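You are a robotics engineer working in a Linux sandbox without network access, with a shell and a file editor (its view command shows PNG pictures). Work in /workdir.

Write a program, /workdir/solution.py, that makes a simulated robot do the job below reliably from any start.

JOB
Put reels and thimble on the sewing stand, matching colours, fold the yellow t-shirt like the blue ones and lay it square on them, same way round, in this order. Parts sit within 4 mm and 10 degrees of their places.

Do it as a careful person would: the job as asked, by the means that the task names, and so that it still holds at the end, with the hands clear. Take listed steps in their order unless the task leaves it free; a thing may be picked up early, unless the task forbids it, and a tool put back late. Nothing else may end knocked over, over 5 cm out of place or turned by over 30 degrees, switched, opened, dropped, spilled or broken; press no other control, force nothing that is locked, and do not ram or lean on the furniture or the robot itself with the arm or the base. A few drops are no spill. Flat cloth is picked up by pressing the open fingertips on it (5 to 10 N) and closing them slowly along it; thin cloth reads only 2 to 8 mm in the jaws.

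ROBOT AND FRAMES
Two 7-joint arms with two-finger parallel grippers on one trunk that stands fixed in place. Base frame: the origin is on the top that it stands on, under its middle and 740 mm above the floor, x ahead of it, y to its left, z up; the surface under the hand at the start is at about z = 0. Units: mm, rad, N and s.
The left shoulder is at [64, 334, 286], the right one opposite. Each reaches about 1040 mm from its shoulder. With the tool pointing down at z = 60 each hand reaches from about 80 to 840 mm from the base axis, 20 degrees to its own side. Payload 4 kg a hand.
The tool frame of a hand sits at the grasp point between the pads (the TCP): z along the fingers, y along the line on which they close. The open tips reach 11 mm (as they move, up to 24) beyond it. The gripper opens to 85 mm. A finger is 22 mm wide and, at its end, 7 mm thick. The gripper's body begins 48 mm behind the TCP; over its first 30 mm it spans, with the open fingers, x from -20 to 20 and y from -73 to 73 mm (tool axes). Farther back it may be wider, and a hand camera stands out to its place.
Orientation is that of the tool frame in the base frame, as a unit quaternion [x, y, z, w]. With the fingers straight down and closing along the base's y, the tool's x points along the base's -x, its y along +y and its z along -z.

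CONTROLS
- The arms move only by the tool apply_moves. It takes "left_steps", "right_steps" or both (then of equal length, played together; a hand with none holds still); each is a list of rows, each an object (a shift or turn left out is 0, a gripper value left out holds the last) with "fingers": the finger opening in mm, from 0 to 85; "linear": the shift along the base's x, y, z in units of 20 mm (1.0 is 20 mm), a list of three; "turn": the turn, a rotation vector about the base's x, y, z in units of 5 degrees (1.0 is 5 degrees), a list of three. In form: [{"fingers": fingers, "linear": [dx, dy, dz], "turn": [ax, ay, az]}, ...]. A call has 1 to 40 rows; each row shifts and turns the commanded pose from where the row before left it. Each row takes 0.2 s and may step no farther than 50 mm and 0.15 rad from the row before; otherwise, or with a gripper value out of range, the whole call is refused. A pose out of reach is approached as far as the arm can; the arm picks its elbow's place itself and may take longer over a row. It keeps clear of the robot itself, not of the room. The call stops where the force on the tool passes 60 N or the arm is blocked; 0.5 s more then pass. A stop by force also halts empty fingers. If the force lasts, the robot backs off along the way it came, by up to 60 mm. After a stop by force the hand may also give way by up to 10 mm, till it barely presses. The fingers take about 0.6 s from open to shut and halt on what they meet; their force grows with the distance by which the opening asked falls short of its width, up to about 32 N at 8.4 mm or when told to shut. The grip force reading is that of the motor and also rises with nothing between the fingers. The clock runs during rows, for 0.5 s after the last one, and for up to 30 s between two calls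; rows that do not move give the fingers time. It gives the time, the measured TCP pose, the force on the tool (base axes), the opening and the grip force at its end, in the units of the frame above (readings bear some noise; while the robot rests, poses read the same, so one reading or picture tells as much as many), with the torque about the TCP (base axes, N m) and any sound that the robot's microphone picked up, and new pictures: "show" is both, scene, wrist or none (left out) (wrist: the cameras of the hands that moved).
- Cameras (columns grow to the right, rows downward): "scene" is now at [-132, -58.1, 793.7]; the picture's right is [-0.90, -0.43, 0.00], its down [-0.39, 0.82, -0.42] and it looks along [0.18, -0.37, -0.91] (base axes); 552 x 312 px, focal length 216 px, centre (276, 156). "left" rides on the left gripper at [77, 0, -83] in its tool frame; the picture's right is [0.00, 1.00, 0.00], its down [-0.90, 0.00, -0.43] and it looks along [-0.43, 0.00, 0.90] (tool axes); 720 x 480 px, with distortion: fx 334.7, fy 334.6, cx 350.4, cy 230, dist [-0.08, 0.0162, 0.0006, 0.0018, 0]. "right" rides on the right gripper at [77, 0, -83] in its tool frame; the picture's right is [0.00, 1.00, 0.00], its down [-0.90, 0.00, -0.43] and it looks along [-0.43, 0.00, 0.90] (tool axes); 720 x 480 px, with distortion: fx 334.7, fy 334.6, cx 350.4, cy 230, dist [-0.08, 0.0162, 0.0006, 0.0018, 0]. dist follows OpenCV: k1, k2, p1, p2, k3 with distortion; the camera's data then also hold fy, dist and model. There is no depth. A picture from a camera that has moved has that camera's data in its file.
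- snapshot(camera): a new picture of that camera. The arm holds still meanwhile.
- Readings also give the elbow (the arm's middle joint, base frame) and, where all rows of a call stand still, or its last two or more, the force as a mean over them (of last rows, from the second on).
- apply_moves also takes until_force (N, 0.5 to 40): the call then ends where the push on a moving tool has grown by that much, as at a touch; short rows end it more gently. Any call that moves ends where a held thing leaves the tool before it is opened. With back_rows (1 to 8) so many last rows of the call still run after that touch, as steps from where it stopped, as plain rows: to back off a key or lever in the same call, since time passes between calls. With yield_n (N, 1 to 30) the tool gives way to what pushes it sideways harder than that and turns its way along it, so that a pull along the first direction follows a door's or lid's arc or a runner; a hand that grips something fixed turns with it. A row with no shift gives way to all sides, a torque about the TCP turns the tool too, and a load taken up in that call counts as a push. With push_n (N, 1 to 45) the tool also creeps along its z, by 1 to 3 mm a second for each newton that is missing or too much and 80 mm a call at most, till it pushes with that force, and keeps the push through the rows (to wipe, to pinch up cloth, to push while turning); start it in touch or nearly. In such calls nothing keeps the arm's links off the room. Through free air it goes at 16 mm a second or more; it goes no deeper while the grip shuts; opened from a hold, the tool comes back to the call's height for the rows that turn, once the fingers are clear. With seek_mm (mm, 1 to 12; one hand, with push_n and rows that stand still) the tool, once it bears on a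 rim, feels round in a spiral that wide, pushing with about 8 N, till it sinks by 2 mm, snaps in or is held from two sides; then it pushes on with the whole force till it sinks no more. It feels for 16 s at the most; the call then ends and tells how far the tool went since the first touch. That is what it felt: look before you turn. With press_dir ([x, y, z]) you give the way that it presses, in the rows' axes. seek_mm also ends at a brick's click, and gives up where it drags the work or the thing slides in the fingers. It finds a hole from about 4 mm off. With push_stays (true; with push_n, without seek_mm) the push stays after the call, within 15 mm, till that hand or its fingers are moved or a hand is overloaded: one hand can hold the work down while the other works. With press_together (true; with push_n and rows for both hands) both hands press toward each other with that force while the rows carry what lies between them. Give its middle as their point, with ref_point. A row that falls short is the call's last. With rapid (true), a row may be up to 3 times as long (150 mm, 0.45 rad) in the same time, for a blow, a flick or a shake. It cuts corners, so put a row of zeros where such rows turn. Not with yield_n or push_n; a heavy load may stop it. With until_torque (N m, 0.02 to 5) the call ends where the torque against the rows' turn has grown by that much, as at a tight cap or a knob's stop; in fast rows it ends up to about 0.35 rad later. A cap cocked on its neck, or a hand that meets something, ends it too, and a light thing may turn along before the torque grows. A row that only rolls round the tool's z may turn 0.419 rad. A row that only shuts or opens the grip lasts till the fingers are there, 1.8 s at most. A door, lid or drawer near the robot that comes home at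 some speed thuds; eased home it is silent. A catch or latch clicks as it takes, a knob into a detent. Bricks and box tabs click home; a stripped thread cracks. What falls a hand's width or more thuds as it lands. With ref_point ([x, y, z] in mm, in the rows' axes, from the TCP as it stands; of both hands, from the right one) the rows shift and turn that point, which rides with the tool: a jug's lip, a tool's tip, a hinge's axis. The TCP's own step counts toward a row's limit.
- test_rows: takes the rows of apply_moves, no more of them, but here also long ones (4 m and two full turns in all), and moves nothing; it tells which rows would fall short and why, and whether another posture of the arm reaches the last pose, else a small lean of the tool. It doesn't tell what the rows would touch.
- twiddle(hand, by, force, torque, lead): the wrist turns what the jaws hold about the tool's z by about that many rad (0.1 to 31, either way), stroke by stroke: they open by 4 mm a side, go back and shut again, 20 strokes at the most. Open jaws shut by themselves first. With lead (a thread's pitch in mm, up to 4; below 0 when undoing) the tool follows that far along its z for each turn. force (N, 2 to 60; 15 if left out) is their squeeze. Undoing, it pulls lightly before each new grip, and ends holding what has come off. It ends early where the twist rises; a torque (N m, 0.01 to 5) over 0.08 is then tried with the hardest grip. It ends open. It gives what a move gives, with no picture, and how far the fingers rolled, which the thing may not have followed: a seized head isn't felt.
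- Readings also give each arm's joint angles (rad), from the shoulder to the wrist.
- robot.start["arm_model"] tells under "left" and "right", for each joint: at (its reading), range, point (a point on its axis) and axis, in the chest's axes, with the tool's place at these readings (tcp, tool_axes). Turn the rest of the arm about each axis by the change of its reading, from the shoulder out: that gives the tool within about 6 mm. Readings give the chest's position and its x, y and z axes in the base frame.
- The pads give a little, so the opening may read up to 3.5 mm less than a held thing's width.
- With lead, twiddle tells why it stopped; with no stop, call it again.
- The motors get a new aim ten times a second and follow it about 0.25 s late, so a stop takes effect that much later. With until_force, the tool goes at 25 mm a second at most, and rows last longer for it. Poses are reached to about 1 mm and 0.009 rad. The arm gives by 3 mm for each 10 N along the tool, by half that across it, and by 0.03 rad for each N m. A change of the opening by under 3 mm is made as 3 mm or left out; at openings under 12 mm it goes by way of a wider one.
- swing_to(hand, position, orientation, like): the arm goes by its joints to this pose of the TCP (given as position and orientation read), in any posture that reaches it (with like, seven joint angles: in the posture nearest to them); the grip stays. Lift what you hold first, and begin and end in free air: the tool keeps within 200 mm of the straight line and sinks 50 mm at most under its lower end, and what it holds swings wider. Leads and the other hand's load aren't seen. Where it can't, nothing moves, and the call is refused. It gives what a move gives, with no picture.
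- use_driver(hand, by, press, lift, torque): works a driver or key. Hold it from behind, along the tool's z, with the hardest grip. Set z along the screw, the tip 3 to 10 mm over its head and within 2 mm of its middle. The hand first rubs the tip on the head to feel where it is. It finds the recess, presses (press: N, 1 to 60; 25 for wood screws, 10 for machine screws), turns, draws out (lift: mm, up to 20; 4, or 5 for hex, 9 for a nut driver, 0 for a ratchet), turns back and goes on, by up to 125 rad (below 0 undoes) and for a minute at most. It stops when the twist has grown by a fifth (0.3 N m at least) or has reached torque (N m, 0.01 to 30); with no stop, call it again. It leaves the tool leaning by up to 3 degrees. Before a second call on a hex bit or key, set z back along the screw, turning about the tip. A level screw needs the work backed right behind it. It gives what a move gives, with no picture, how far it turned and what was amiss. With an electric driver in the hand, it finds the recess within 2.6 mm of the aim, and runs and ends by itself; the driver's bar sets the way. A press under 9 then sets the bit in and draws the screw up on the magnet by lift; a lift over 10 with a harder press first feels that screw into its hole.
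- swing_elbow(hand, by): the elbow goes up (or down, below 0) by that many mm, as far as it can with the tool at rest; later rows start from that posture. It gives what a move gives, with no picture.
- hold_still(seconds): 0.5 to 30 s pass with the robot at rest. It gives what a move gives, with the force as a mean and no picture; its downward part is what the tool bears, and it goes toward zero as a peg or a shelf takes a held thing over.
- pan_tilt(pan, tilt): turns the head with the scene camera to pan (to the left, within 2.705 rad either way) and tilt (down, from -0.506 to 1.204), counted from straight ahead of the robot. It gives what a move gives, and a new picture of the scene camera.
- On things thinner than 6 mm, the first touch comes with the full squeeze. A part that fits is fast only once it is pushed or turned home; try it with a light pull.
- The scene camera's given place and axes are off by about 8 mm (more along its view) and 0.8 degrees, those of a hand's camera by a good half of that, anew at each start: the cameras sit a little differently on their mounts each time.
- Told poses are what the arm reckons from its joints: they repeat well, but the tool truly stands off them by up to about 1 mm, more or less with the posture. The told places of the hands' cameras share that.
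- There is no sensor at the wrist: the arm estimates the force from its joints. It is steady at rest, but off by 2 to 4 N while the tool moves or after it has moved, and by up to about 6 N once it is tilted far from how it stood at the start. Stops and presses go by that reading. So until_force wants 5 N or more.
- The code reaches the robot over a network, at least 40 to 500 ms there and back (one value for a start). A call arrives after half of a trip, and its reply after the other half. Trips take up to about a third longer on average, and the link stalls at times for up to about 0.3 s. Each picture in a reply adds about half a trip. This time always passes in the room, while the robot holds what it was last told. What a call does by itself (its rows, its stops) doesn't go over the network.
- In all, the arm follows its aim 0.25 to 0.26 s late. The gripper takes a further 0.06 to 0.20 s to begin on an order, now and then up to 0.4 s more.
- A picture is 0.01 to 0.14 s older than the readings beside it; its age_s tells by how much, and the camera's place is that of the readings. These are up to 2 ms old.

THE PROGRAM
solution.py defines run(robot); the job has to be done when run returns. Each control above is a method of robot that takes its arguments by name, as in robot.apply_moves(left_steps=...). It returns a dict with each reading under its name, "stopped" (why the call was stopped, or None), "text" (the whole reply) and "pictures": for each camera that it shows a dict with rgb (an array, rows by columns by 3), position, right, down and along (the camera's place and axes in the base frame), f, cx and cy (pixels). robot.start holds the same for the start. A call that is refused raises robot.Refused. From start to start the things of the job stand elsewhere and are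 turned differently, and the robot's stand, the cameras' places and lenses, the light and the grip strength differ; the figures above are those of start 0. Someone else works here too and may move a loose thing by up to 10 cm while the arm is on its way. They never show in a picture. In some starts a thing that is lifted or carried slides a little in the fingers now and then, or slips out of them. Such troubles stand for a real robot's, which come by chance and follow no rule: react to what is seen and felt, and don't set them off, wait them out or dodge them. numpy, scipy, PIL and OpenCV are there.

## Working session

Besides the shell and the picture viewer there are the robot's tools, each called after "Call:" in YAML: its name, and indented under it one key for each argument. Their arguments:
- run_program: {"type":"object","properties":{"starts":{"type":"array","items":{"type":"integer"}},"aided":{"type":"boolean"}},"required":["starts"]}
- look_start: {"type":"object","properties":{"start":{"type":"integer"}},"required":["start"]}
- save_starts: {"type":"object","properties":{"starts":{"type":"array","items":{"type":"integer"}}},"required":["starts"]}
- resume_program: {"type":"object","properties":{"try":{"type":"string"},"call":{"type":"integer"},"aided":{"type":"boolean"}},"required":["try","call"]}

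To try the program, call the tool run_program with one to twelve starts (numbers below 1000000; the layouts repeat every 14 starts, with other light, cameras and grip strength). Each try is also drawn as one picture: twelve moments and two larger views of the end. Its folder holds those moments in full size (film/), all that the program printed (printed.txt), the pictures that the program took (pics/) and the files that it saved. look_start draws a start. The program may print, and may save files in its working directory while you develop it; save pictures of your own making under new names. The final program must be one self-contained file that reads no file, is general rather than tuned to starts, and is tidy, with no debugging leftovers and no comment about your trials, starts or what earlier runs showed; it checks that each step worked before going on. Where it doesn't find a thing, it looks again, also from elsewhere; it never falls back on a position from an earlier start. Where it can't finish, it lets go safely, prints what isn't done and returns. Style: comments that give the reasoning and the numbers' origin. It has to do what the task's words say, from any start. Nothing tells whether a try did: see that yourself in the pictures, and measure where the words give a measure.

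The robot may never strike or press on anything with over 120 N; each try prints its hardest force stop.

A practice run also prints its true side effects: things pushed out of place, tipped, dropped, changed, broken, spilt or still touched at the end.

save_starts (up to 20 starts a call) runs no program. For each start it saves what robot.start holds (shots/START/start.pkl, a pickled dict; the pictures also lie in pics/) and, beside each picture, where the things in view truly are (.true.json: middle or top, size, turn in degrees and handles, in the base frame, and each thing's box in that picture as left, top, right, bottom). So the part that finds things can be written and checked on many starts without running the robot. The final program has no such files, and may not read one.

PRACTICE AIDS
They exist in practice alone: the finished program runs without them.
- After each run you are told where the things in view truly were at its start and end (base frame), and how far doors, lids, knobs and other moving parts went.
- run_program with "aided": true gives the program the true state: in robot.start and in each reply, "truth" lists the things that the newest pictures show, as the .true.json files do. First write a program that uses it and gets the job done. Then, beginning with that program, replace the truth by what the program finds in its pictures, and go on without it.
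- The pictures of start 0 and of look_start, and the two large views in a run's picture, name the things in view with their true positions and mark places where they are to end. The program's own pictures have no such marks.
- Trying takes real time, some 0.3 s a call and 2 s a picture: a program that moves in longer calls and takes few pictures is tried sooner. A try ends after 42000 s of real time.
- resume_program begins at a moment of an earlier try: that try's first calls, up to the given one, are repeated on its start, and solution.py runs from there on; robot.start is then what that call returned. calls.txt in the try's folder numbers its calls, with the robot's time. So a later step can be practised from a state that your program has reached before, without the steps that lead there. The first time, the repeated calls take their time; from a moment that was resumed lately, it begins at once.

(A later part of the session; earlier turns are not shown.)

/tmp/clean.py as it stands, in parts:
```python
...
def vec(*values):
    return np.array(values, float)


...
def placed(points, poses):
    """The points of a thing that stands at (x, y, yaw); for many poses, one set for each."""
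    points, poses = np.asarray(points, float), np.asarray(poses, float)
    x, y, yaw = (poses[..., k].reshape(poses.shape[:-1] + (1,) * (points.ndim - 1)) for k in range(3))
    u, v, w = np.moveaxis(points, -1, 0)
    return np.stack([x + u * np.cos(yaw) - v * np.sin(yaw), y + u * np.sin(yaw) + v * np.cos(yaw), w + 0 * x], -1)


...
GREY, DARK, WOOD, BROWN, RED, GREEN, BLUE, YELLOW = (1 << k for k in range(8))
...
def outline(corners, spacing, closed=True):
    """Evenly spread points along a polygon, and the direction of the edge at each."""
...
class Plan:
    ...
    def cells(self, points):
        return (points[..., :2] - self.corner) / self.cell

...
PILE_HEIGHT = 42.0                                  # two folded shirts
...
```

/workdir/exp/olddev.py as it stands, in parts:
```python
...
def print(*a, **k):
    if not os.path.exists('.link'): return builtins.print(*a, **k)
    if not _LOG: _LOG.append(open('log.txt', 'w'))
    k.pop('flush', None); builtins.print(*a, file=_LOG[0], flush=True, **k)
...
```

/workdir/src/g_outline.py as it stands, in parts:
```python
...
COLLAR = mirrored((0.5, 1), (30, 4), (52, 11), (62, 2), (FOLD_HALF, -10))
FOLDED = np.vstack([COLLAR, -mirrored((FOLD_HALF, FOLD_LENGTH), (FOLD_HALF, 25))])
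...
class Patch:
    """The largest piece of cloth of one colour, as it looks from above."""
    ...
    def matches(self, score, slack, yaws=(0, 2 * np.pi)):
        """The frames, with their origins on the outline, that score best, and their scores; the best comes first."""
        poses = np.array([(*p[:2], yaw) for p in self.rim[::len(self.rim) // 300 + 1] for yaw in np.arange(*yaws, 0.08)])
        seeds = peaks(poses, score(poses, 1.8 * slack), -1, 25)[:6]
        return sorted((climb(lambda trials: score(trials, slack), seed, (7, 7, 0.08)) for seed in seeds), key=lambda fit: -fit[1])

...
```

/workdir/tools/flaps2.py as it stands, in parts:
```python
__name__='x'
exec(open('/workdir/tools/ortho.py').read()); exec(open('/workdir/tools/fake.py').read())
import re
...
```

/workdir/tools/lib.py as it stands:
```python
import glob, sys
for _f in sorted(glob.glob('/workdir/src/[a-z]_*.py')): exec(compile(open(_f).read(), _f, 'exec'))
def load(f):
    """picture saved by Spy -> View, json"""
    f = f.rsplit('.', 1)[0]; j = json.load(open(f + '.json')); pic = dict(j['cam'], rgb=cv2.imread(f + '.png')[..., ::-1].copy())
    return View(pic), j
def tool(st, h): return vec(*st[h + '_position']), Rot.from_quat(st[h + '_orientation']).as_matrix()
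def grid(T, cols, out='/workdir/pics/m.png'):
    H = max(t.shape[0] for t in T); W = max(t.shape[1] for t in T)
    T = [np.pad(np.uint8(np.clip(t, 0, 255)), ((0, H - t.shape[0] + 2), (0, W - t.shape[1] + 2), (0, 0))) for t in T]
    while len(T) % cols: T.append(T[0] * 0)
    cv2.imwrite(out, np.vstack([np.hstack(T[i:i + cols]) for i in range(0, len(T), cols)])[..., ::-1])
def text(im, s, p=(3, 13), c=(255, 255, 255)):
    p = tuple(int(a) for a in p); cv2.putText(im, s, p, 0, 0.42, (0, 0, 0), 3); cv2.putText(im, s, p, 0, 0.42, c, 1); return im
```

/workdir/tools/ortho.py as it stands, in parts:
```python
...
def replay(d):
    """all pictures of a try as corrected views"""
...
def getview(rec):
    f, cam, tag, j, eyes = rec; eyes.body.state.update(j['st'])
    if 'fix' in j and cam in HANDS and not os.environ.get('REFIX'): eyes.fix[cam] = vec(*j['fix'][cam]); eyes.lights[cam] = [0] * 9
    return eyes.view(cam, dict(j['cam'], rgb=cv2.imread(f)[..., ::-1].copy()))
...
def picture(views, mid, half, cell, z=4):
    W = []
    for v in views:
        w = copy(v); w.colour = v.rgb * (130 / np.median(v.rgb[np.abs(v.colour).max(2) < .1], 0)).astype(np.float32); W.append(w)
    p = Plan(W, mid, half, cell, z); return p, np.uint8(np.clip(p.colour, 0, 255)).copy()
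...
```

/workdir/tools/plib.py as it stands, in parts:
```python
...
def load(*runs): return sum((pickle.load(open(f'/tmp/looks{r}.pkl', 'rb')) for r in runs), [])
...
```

```bash
cd /workdir; cat > /tmp/reg.py <<'E'
import numpy as np
np.set_printoptions(precision=2,suppress=True,linewidth=200)
r=np.load('/tmp/flaps.npy'); N=dict(zip('run start L side order first ob om ot bx by tx ty pbx pby ptx pty wb wt pause rows'.split(),r.T))
N['first']=N['first']-158; N['r27']=(N['run']==27)*1.; N['one']=np.ones(len(r)); N['dby']=N['by']-N['pby']; N['dty']=N['ty']-N['pty']; N['diff']=N['ob']-N['ot']
N['cz']=1-np.sqrt(1-N['bx']**2-N['by']**2); N['cx']=1-np.sqrt(1-N['bx']**2); N['neg']=np.minimum(N['bx'],0); N['pos']=np.maximum(N['bx'],0); N['clip']=np.minimum(N['bx'],.2)
def fit(y,xs):
    A=np.array([N[x] for x in xs]).T; c,*_=np.linalg.lstsq(A,N[y],rcond=None); res=N[y]-A@c; s=np.sqrt(res@res/(len(res)-len(xs))); se=s*np.sqrt(np.diag(np.linalg.inv(A.T@A)))
    print(y,'sd',N[y].std().round(1),'->',s.round(1),*[f'{x} {a:.2f}±{b:.2f}' for x,a,b in zip(xs,c,se)])
for y in ('ob','om','ot','diff'):
    fit(y,['one','bx','cz']); fit(y,['one','bx','cx']); fit(y,['one','neg','pos']);fit(y,['one','clip']); fit(y,['one','bx','cx','first']); print()
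E
python3 /tmp/reg.py
```

```text
ob sd 12.1 -> 8.4 one 2.84±1.90 bx -23.76±3.31 cz 11.51±10.44
ob sd 12.1 -> 8.1 one 2.16±1.68 bx -21.34±3.41 cx 29.71±15.00
ob sd 12.1 -> 8.2 one 0.76±2.52 neg -33.06±6.53 pos -10.48±8.57
ob sd 12.1 -> 7.9 one 2.40±1.29 clip -29.87±3.79
ob sd 12.1 -> 7.7 one 2.76±1.60 bx -21.76±3.23 cx 26.57±14.23 first -0.26±0.10

om sd 6.1 -> 5.0 one 2.70±1.13 bx -8.20±1.96 cz 19.74±6.20
om sd 6.1 -> 4.9 one 3.08±1.02 bx -5.66±2.07 cx 30.26±9.10
om sd 6.1 -> 4.9 one 0.85±1.50 neg -19.68±3.87 pos 8.29±5.09
om sd 6.1 -> 5.1 one 4.52±0.84 clip -11.30±2.46
om sd 6.1 -> 4.8 one 3.35±1.01 bx -5.85±2.03 cx 28.87±8.93 first -0.11±0.07

ot sd 6.1 -> 5.9 one 1.06±1.34 bx -1.91±2.34 cz 17.78±7.39
ot sd 6.1 -> 5.9 one 1.45±1.22 bx 0.32±2.49 cx 26.55±10.94
ot sd 6.1 -> 6.0 one 0.12±1.85 neg -10.37±4.78 pos 10.31±6.27
ot sd 6.1 -> 6.2 one 3.16±1.01 clip -3.30±2.96
ot sd 6.1 -> 5.5 one 1.92±1.16 bx -0.01±2.33 cx 24.13±10.28 first -0.20±0.08

diff sd 11.3 -> 7.9 one 1.79±1.79 bx -21.85±3.11 cz -6.27±9.83
diff sd 11.3 -> 7.9 one 0.71±1.63 bx -21.65±3.33 cx 3.17±14.62
diff sd 11.3 -> 7.9 one 0.64±2.43 neg -22.69±6.28 pos -20.79±8.25
diff sd 11.3 -> 7.8 one -0.76±1.27 clip -26.57±3.73
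diff sd 11.3 -> 8.0 one 0.84±1.67 bx -21.75±3.36 cx 2.45±14.81 first -0.06±0.11
```

```bash
cd /workdir; HALF=270,300 CELL=2.9 COLS=10 python3 tools/ortho.py 030 spread,flatten,halve,after 1036 1038 1046 1047; for s in 1036 1038 1046 1047; do echo; echo $s; grep -E "STAGE|LENGTH|COLLAR|HEM|CUFFS|^#[0-9]+ overlook|CHOSEN|HALVED" runs/030_start$s/log.txt | python3 -c "
import sys,re
o='';c=''
for l in sys.stdin:
    w=l.split()
    if l[0]=='#': c=w[0]
    elif w[0]=='STAGE': o+=' >'+w[1][:2]; st=w[1]
    elif w[0]=='LENGTH': o+=' L'+w[1]
    elif w[0]=='HALVED': o+='\n'+c+(' HV '+' '.join(w[1:]) if len(w)>4 or st=='halve' else '')
    elif w[0]=='COLLAR': o+=' C'+' '.join(re.findall(r'([-\d.]+) *\] ([-\d.]+) ([-\d.]+);',l)[0])
    elif w[0]=='HEM': o+=' H'+w[-2]
    elif w[0]=='CUFFS': o+=' face'+w[1]+' n%d'%l.count('[')
    elif w[0]=='CHOSEN' and st=='flatten': o+=' '+' '.join(w[1:])
print(o)"; done
```

```text
1036
 >pu >gr >sp L400
#133 C0.3 1.27 0.012 H0.34 >fl face1 n1 >sp L552
#150 C312.7 1.79 -0.003 >fl face-1 n2 0.5 0.7 L433
#163 C294.6 0.68 0.001 H0.65 >ha
#172 HV 0.77 207.0 3.0 0.044 24.0 >fi >gr >gr >sp L511
#236 HV 0.46 216.0 10.0 0.001 -15.0 C234.6 1.21 0.024 H0.31 >fl face1 n2 >sp L544
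#254 C230.2 1.29 -0.000 >fl face-1 n2 1.2 -0.71 L411
#264 C115.1 0.78 -0.002 H0.7 >ha
#275 HV 0.68 204.0 5.0 0.02 -4.5 C120.7 0.73 0.014 H0.31 >sp L502
#291 C94.4 0.72 -0.004 H0.3 >sp L520
#307 C100. 0.80 -0.002 H0.29 >sp L495
#324 C73.3 0.65 -0.012 H0.36 >sp L501
#340 C97.8 0.78 0.003 H0.88 >ha
#348 HV 0.75 215.0 4.0 0.036 16.5 >fi >pa >pu

1038
 >pu >gr >sp L505
#98 C316.9 0.99 0.002 >fl face-1 n2 0.2 0.86 L389
#112 C94. 0.67 0.002 H0.52 >sp L539
#131 C323. 1.80 -0.002 >fl face-1 n2 0.2 0.85 L431
#145 C92.5 0.66 -0.005 H0.66 >ha
#154 HV 0.62 226.0 3.0 C85.6 0.88 0.003 >fl face-1 n1 >sp L414
#171 C221.7 0.86 -0.002 H0.27 >sp L519
#189 C245.2 1.64 0.024 H0.25 >fl face1 n2 >sp L547
#205 C246.5 1.18 -0.004 >fl face-1 n2 0.5 -0.44 L443 >gr >sp L502
#242 C94.4 0.59 0.004 H0.31 >sp L556
#258 C242.4 1.37 0.002 >fl face-1 n2 0.7 -0.47 L455
#268 C98.5 0.57 -0.006 H0.78 >ha
#276 HV 0.83 207.0 1.0 0.04 -1.5 >fi >gr >sp L467
#315 C221.4 0.73 0.004 H0.25 >sp L467
#332 C225.9 0.60 -0.003 H0.34 >sp L503
#348 C218.9 0.58 -0.018 H0.32 >sp L535
#364 C315.1 1.08 -0.011 >fl face-1 n2 0.2 0.86 L423
#377 C88.8 0.64 -0.005 H0.72 >ha
#390 HV 0.73 215.0 4.0 0.039 19.5 >fi

1046
 >pu >gr >sp L485
#140 C90. 0.63 -0.004 H0.27 >sp L540 >gr >sp L526
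#180 C214.6 1.55 0.002 >fl face-1 n2 2.8 -0.72 L396
#191 C100.8 0.45 0.000 H0.78 >sp L464
#210 C229.4 0.66 0.005 H0.27 >sp L477
#229 C265.9 1.09 -0.005 >fl face-1 n2 2.3 -0.14 L437
#240 C88.3 0.69 -0.005 H0.81 >ha
#252 HV 0.44 193.0 17.0 C85.6 0.64 -0.010 H0.44 >sp L557
#269 C293.8 1.82 0.002 >fl face-1 n2 2.4 0.35 L462
#279 C275.3 0.68 -0.016 H0.78 >ha
#290 HV 0.82 211.0 4.0 0.04 7.5 >fi >gr >sp L553
#338 C287.3 0.58 0.005 H0.26 >sp L558
#360 C213.4 1.76 0.040 H0.3 >fl face1 n2 7.4 2.2 L376
#379 C99.3 1.07 0.032 H0.74 >ha
#391 HV 0.77 212.0 2.0 0.045 6.0 >fi >gr

1047
 >pu >gr >sp >gr >sp L501
#122 C96.5 0.63 -0.008 H0.34 >sp L473
#140 C1.8 1.01 -0.011 >fl face-1 n1 >sp L511
#161 C100.6 0.72 -0.003 H0.84 >ha
#176 HV 0.65 213.0 5.0 0.002 -21.0 C105.7 0.97 -0.004 >fl face-1 n1 >sp L544
#196 C324.4 0.68 -0.005 H0.3 >sp L502
#215 C84. 0.67 -0.001 H0.87 >sp L558
#234 C237.1 1.78 0.002 >fl face-1 n2 1.3 -0.52 L447
#247 C94.4 0.63 -0.007 H0.85 >ha
#259 HV 0.72 212.0 2.0 0.032 13.5 >fi >pa >pu
```

View /workdir/pics/m.png

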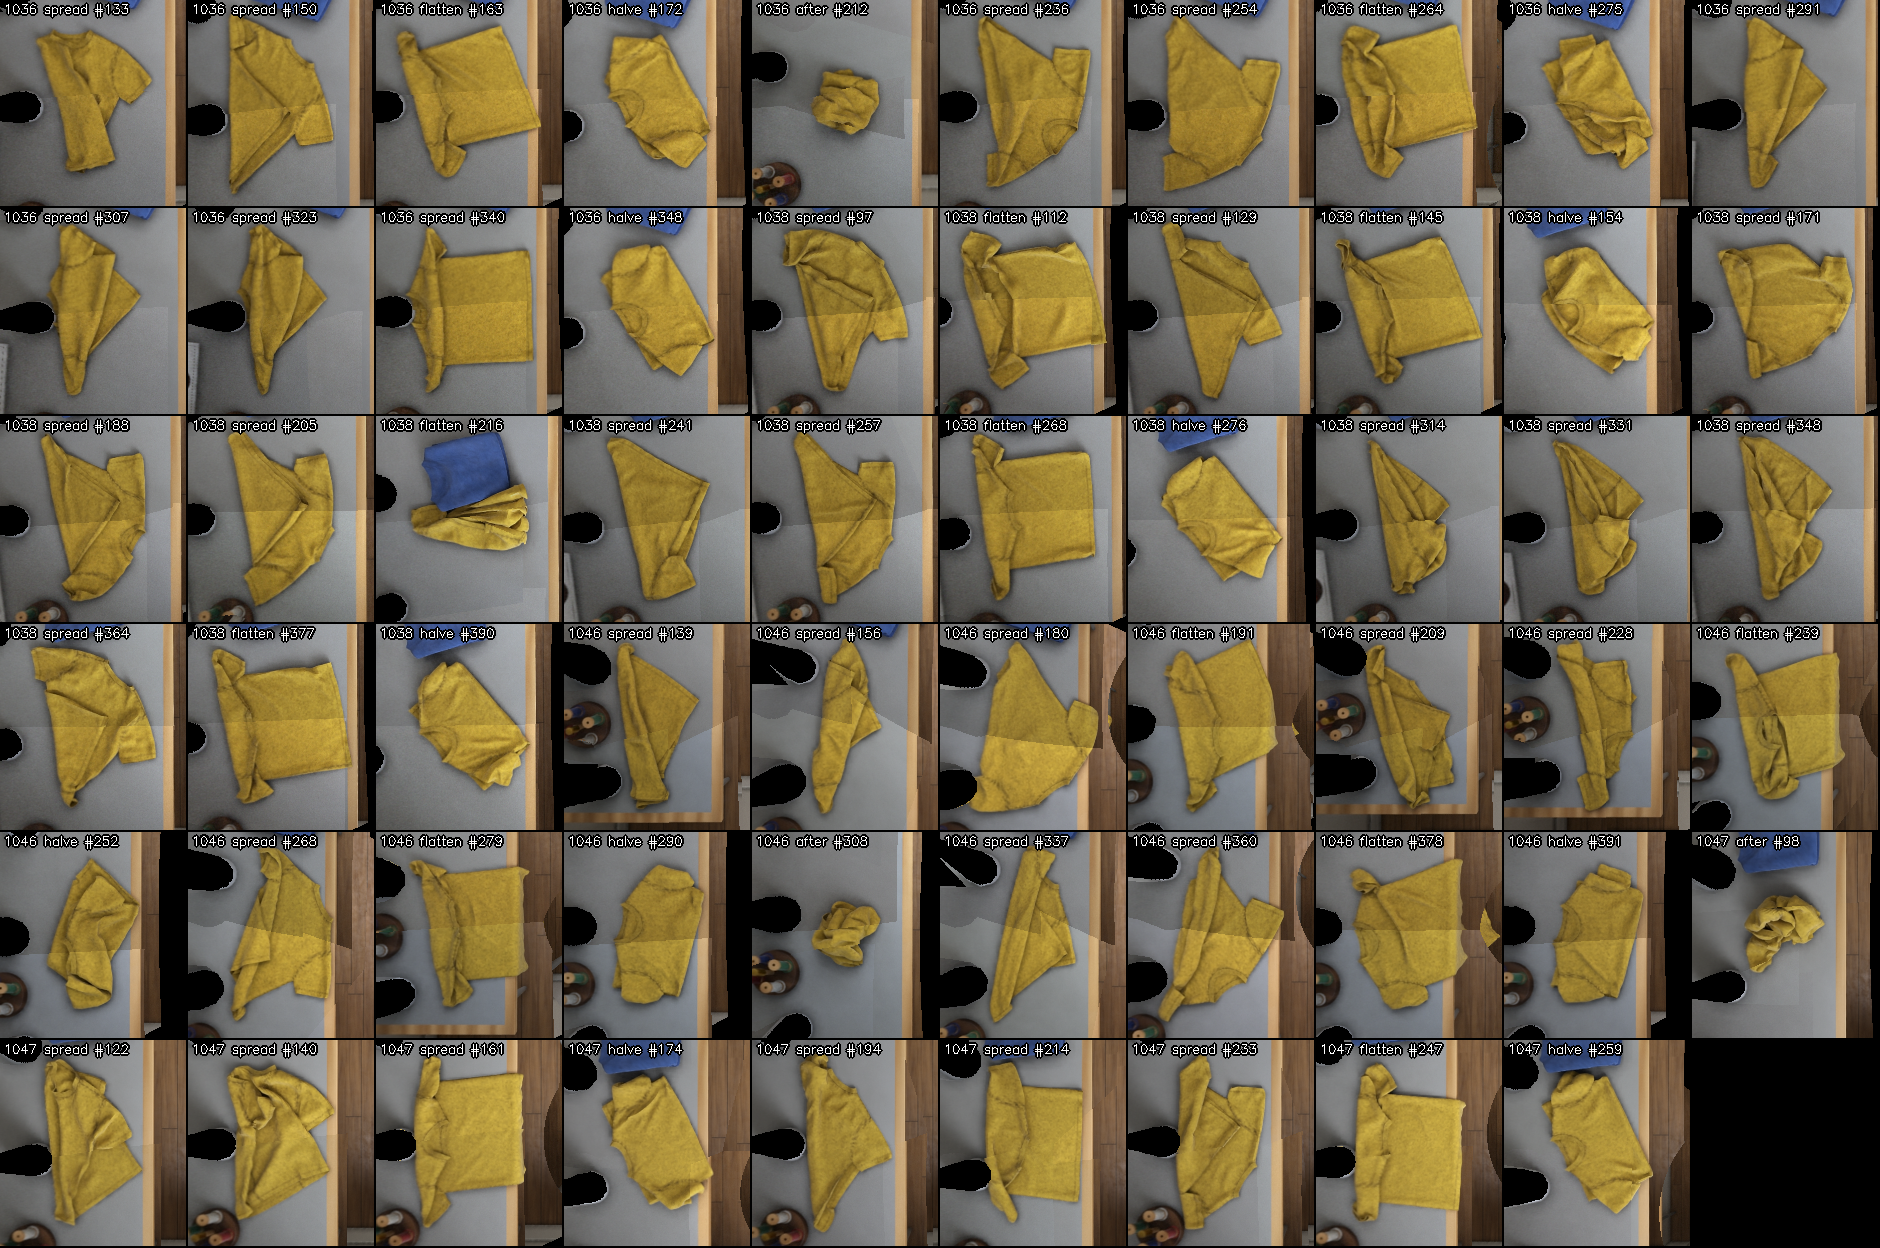

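```bash
cd /workdir; f() { sed -E 's/ q\[[^]]*\]//g' | grep -v " pic " | cut -c1-250; }; grep -A22 -m1 "STAGE pat" runs/030_start1044/log.txt | f; echo; grep -E "^#(21[0-6]) " runs/030_start1038/log.txt | f; echo; grep -E "^#(29[6-9]|30[0-8]) " runs/030_start1046/log.txt | grep -v " pic " | cut -c1-270; echo; grep -E "^#(8[6-9]|9[0-3]) " runs/030_start1047/log.txt | grep -v " pic " | cut -c1-270; grep -ihE "hardest|leant|thud|lean" runs/030_start*/log.txt | sed -E 's/ q\[[^]]*\]//g' | cut -c1-250 | head
```

```text
   STAGE pat 3929
#248 make_way 14 t664 +3.9 r3 l:[374,221,375] w85.2 F[0.1,-0.9,-1.5]  
#249 make_way 13 t667 +3.3 r2 l:[414,383,377] w85.2 F[0.3,-1.7,-2.2]  
#250 make_way 13 t670 +3.2 r2 l:[454,546,380] w85.2 F[-0.1,-0.7,-0.9]  
#251 pat 12 t674 +3.9 r3 r:[262,-12,174] w60.0 F[-0.1,-1.2,-0.7]  
#252 pat 2 t676 +1.7 r1 r:[259,-10,124] w60.0 F[0.5,-1.1,-0.3]  
#253 pat 14 t680 +3.6 r39 r:[260,-10,70] w60.8 F[-0.4,-2.0,5.3] stopped in row 14 (right hand): TOUCH 
#254 pat 3 t681 +1.2 r17 r:[259,-10,123] w60.0 F[0.5,-1.2,-2.1]  
#255 pat 2 t682 +1.0 r1 r:[172,9,123] w60.0 F[-0.7,-1.6,-0.4]  
#256 pat 14 t686 +3.6 r32 r:[174,10,70] w52.5 F[0.2,-2.2,5.7] stopped in row 14 (right hand): TOUCH 
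#257 pat 3 t687 +1.1 r13 r:[173,10,117] w60.0 F[-0.2,-1.7,-1.8] stopped in row 3 (right hand): the held thing left the tool 
   STAGE pat 4042
#258 pat 3 t689 +2.0 r4 r:[260,-11,172] w60.0 F[0.4,-1.5,-0.5]  
#259 pat 2 t690 +1.8 r1 r:[260,-11,124] w60.0 F[-0.2,-2.0,-0.5]  
#260 pat 14 t694 +3.5 r27 r:[262,-10,71] w52.5 F[1.0,-3.0,7.1] stopped in row 14 (right hand): TOUCH 
#261 pat 3 t695 +1.1 r15 r:[261,-11,117] w60.8 F[0.2,-1.7,-1.8] stopped in row 3 (right hand): the held thing left the tool 
   STAGE pat 4090
#262 pat 2 t697 +1.8 r2 r:[260,-12,173] w60.8 F[-0.2,-2.9,-0.3]  
#263 pat 2 t699 +1.8 r1 r:[260,-10,125] w60.8 F[-0.3,-2.4,-0.3]  
#264 pat 14 t702 +3.6 r27 r:[261,-9,70] w59.5 F[-0.7,-1.7,6.3] stopped in row 14 (right hand): TOUCH 
#265 pat 3 t703 +1.2 r13 r:[260,-10,122] w58.8 F[0.2,-3.1,-0.4]  
#266 pat 2 t704 +1.0 r1 r:[173,10,124] w58.8 F[-0.3,-2.5,0.4]  
#267 pat 14 t708 +3.6 r22 r:[173,10,68] w58.0 F[-1.1,-3.2,5.1] stopped in row 14 (right hand): TOUCH 

#210 stretch 25 t626 +3.1 r36 l:[332,-89,372] w2.8 F[0.8,1.1,-1.7] r:[337,-535,371] w0.0 F[0.7,-1.4,-1.2] stopped in row 13 (right hand): TOUCH 
#211 lay 9 t631 +5.8 r69 l:[522,-12,402] w2.8 F[-1.5,1.6,-2.6] r:[618,-418,402] w0.0 F[-1.1,-0.9,-0.8]  
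#212 raise_elbow:swing_elbow 0 t633 +1.3 r16 r:[618,-418,402] w0.0 F[-0.5,-1.4,-1.4]  ['right hand out of reach, approached as far as the arm can: row 1']
#213 lay 23 t638 +5.3 r67 l:[133,-102,42] w2.8 F[0.6,-0.4,-0.5] r:[229,-512,43] w0.0 F[-0.7,-1.4,0.3]  
#214 let_go 1 t639 +1.1 r16 l:[133,-102,42] w29.9 F[0.3,-0.5,-0.5] r:[229,-512,43] w29.9 F[-0.1,-1.6,0.1]  
#215 let_go 3 t641 +1.9 r6 l:[134,-102,122] w29.9 F[-0.9,0.7,-1.9] r:[228,-520,122] w29.9 F[0.9,-1.0,-0.5]  
#216 overlook 9 t644 +2.7 r3 l:[412,-130,382] w85.1 F[1.7,0.8,-3.5] r:[411,-411,380] w85.1 F[-0.5,-3.3,-0.7]  

#296 pinch 12 t928 +4.9 r123 l:[162,-84,34] w6.0 F[-1.1,0.2,-0.1] q[1.5,0.7,0.1,2.0,0.4,0.4,-1.6] r:[319,-123,33] w5.2 F[0.0,0.5,-1.6] q[0.6,0.6,-0.0,2.2,-0.2,0.5,-0.6]  
#297 lay 13 t933 +4.3 r88 l:[225,58,439] w5.6 F[0.8,-0.3,1.9] q[0.9,0.2,-0.1,1.3,-0.1,1.9,-0.4] r:[359,-22,438] w5.2 F[0.6,-1.6,-1.8] q[0.5,0.3,-0.0,1.1,-0.4,1.8,-1.1]  
#298 lay 13 t936 +3.3 r62 l:[346,310,423] w5.6 F[1.9,0.2,1.0] q[0.1,0.2,0.3,1.4,-0.2,2.0,0.5] r:[482,242,421] w5.2 F[0.8,0.3,0.4] q[0.8,0.8,0.0,0.4,-0.4,1.6,-1.4]  
#299 lay 13 t939 +3.3 r63 l:[241,348,419] w5.6 F[2.3,-1.7,3.3] q[0.5,-0.2,0.0,1.7,0.4,1.9,-0.1] r:[387,293,418] w5.2 F[-0.8,1.2,-2.7] q[0.8,0.9,-0.1,0.4,-0.5,1.6,-1.3]  
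#300 lay 13 t946 +6.4 r121 l:[148,384,403] w5.2 F[1.3,0.4,0.6] q[-1.1,-0.7,-1.6,2.3,0.5,1.6,-0.2] r:[297,342,413] w4.8 F[0.8,1.0,-0.4] q[0.9,0.9,-0.2,0.4,-0.6,1.6,-1.4]  
#301 raise_elbow:swing_elbow 0 t948 +2.9 r55 l:[148,384,403] w5.2 F[0.0,-0.7,0.8] q[-1.6,-0.3,-2.5,2.3,0.5,1.9,-0.7]  ['left hand out of reach, approached as far as the arm can: row 1']
#302 put_down 1 t950 +1.3 r25 l:[148,384,403] w30.4 F[-0.4,-0.4,1.0] q[-1.6,-0.3,-2.5,2.3,0.5,1.9,-0.7]  
#303 unjam 2 t951 +1.6 r20 l:[143,416,455] w30.4 F[0.2,-1.1,0.1] q[-1.1,-0.2,-1.9,2.3,0.7,2.0,-0.6]  
#304 unjam:swing_to 0 t958 +6.4 r66 l:[508,375,380] w30.4 F[-0.3,0.3,0.4] q[-0.1,0.3,-0.0,1.2,0.0,1.6,0.0]  
#305 persist 19 t962 +4.7 r70 l:[288,388,315] w85.2 F[1.7,1.2,-0.1] q[-0.2,0.2,0.0,1.7,0.0,1.7,0.3] r:[229,-95,86] w4.8 F[1.1,0.0,-0.6] q[0.9,0.4,0.0,2.3,-0.0,0.5,-0.9]  
#306 let_go 1 t964 +1.2 r19 l:[288,388,315] w29.6 F[1.2,1.4,0.1] q[-0.2,0.2,0.0,1.7,0.0,1.7,0.2] r:[229,-94,86] w29.6 F[0.9,0.2,-0.4] q[1.0,0.4,0.0,2.3,0.0,0.5,-0.9]  
#307 let_go 3 t965 +1.2 r16 l:[312,395,390] w30.0 F[-0.9,-1.1,0.3] q[-0.2,0.2,0.0,1.4,0.0,2.0,0.3] r:[229,-94,167] w29.6 F[0.8,-0.1,-0.7] q[0.9,0.2,0.0,2.2,-0.0,0.8,-0.9]  
#308 overlook 6 t968 +2.7 r15 l:[311,198,379] w85.2 F[1.5,-0.4,1.7] q[0.2,0.2,-0.2,1.5,-0.1,1.9,-0.4] r:[310,-83,380] w85.2 F[0.7,1.6,-1.7] q[0.8,0.2,0.1,1.4,-0.0,1.7,-0.8]  

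#86 pinch 14 t203 +5.6 r111 r:[100,-129,56] w29.4 F[-0.1,-1.8,0.6] q[1.5,0.5,-0.3,2.4,0.6,0.6,-3.1]  
#87 pinch 12 t212 +8.2 r172 r:[101,-130,37] w3.7 F[1.3,-1.3,1.5] q[1.7,0.6,0.1,2.4,0.3,0.4,-2.8]  
#88 trail 5 t214 +2.6 r63 r:[101,-128,259] w3.7 F[0.2,-0.5,1.6] q[2.0,0.2,0.4,2.0,0.2,1.5,-2.5]  
#89 trail 10 t217 +2.8 r68 l:[242,-56,231] w6.8 F[-0.4,0.5,-1.4] q[1.3,0.3,0.3,1.7,-0.2,1.1,-0.9] r:[181,-250,316] w3.7 F[0.6,-1.1,1.8] q[1.8,-0.3,0.6,2.1,0.3,1.6,-1.4]  
#90 trail 9 t220 +2.7 r53 l:[250,-83,257] w6.8 F[0.1,-0.9,-1.6] q[1.3,0.4,0.3,1.5,-0.1,1.2,-1.0] r:[236,-323,343] w3.7 F[0.1,3.1,0.9] q[2.2,-0.5,1.8,1.8,0.1,1.9,-0.6]  
#91 raise_elbow:swing_elbow 0 t222 +2.4 r47 r:[236,-322,343] w3.7 F[0.5,2.9,1.5] q[2.6,-0.2,2.5,1.8,0.1,1.9,-0.1]  ['right hand out of reach, approached as far as the arm can: row 1']
#92 put_down 1 t223 +1.2 r28 r:[236,-323,343] w29.4 F[0.4,2.5,1.9] q[2.6,-0.2,2.5,1.8,0.1,1.9,-0.1]  
#93 unjam 2 t225 +2.0 r40 r:[267,-355,387] w29.4 F[0.4,1.0,2.5] q[3.0,-0.3,3.1,1.6,0.1,2.1,0.1]  ['right hand out of reach, approached as far as the arm can: row 2 (row 2: joint 3, 6 at its end (1 is at the shoulder); short by 12.0 mm and 0.0 rad)']
#31 seat 7 t71 +1.2 r1 r:[203,-699,110] w18.7 F[-0.1,-2.0,3.0] stopped in row 4 (right hand): the held thing left the tool ['heard: thud']
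```

```bash
cd /workdir; cat tools/sub.py; cat > /tmp/t.py <<'E'
__name__='x'
exec(open('/workdir/tools/ortho.py').read())
T=[]
for r in replay('/workdir/runs/030_start1040'):
    if 'v069' in r[0] or 'v094' in r[0] or 'v029' in r[0]:
        v=getview(r); p=Patch([v],vec(255,-20,0),BLUE,PILE_HEIGHT-4)
        m=p.matches(lambda poses,slack:p.fit(FOLDED,poses,slack),4,np.radians(75.9)+vec(-.7,.7))
        print([(a*(1,1,57.3),round(float(b),2)) for a,b in m])
        m2=p.matches(lambda poses,slack:p.fit(FOLDED,poses,slack)+.3*p.fit(COLLAR,poses,slack),4,np.radians(75.9)+vec(-.7,.7))
        print([(a*(1,1,57.3),round(float(b),2)) for a,b in m2][:3])
        pl,im=picture([v],vec(255,-20,0),vec(180,180),.8,PILE_HEIGHT-4)
        for q in pl.cells(placed(outline(FOLDED,5)[0],m[0][0])).astype(int): cv2.circle(im,tuple(int(a) for a in q),1,(255,0,0))
        for q in pl.cells(placed(outline(FOLDED,5)[0],m2[0][0])).astype(int): cv2.circle(im,tuple(int(a) for a in q),1,(0,255,0))
        T.append(im[::-1])
grid(T,3)
E
python3 /tmp/t.py
```

```text
def sub(path, old, new):
    path = path if path.startswith(('/', 'tools', 'exp')) else 'src/' + path + '.py'
    s = open(path).read()
    assert s.count(old) == 1, (path, s.count(old), old[:80])
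    open(path, 'w').write(s.replace(old, new))
def between(path, first, last, new):
    """replace from `first` up to (not including) `last`; last=None: to the end"""
    path = path if path.startswith(('/', 'tools', 'exp')) else 'src/' + path + '.py'
    s = open(path).read()
    assert s.count(first) == 1, (path, s.count(first), first)
    a = s.index(first); b = len(s) if last is None else s.index(last, a + 1)
    open(path, 'w').write(s[:a] + new + s[b:])
[(array([166.9,   5.6,  73.7]), 0.58), (array([165.6,  -7.8,  81.6]), 0.36), (array([173.4,  19.8,  67. ]), 0.31), (array([189.3,  75. ,  72.8]), 0.16), (array([152.5, -56.1,  74.8]), 0.16), (array([182.4,  65.7,  52.6]), 0.14)]
[(array([165.3,   3.7,  75.8]), 0.81), (array([164.4,  -7.8,  80.7]), 0.5), (array([171.9,  19.8,  67. ]), 0.4)]
[(array([147.3, -31.9,  93.1]), 0.43), (array([151.2,  10.7,  85. ]), 0.26), (array([148.5, -45.8,  99.3]), 0.22), (array([150.5,  21.8,  80.8]), 0.19), (array([170.9,  59.4,  61.8]), 0.15), (array([179. ,  76.6,  60.6]), 0.13)]
[(array([147.4, -30.5,  92.2]), 0.67), (array([148.8, -45.8,  99.1]), 0.33), (array([155.2,   9.2,  85.5]), 0.32)]
[(array([147.3, -30.5,  92.4]), 0.44), (array([148.6,  12.6,  84.6]), 0.26), (array([148.8, -43.8,  98.5]), 0.23), (array([161.2,  23.8,  79.5]), 0.2), (array([171.8,  60.9,  61.3]), 0.15), (array([178.6,  74.5,  52.2]), 0.14)]
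[(array([147.4, -30.6,  92.3]), 0.68), (array([148.9, -43.8,  98.3]), 0.34), (array([155.2,  10.5,  85.2]), 0.31)]
```

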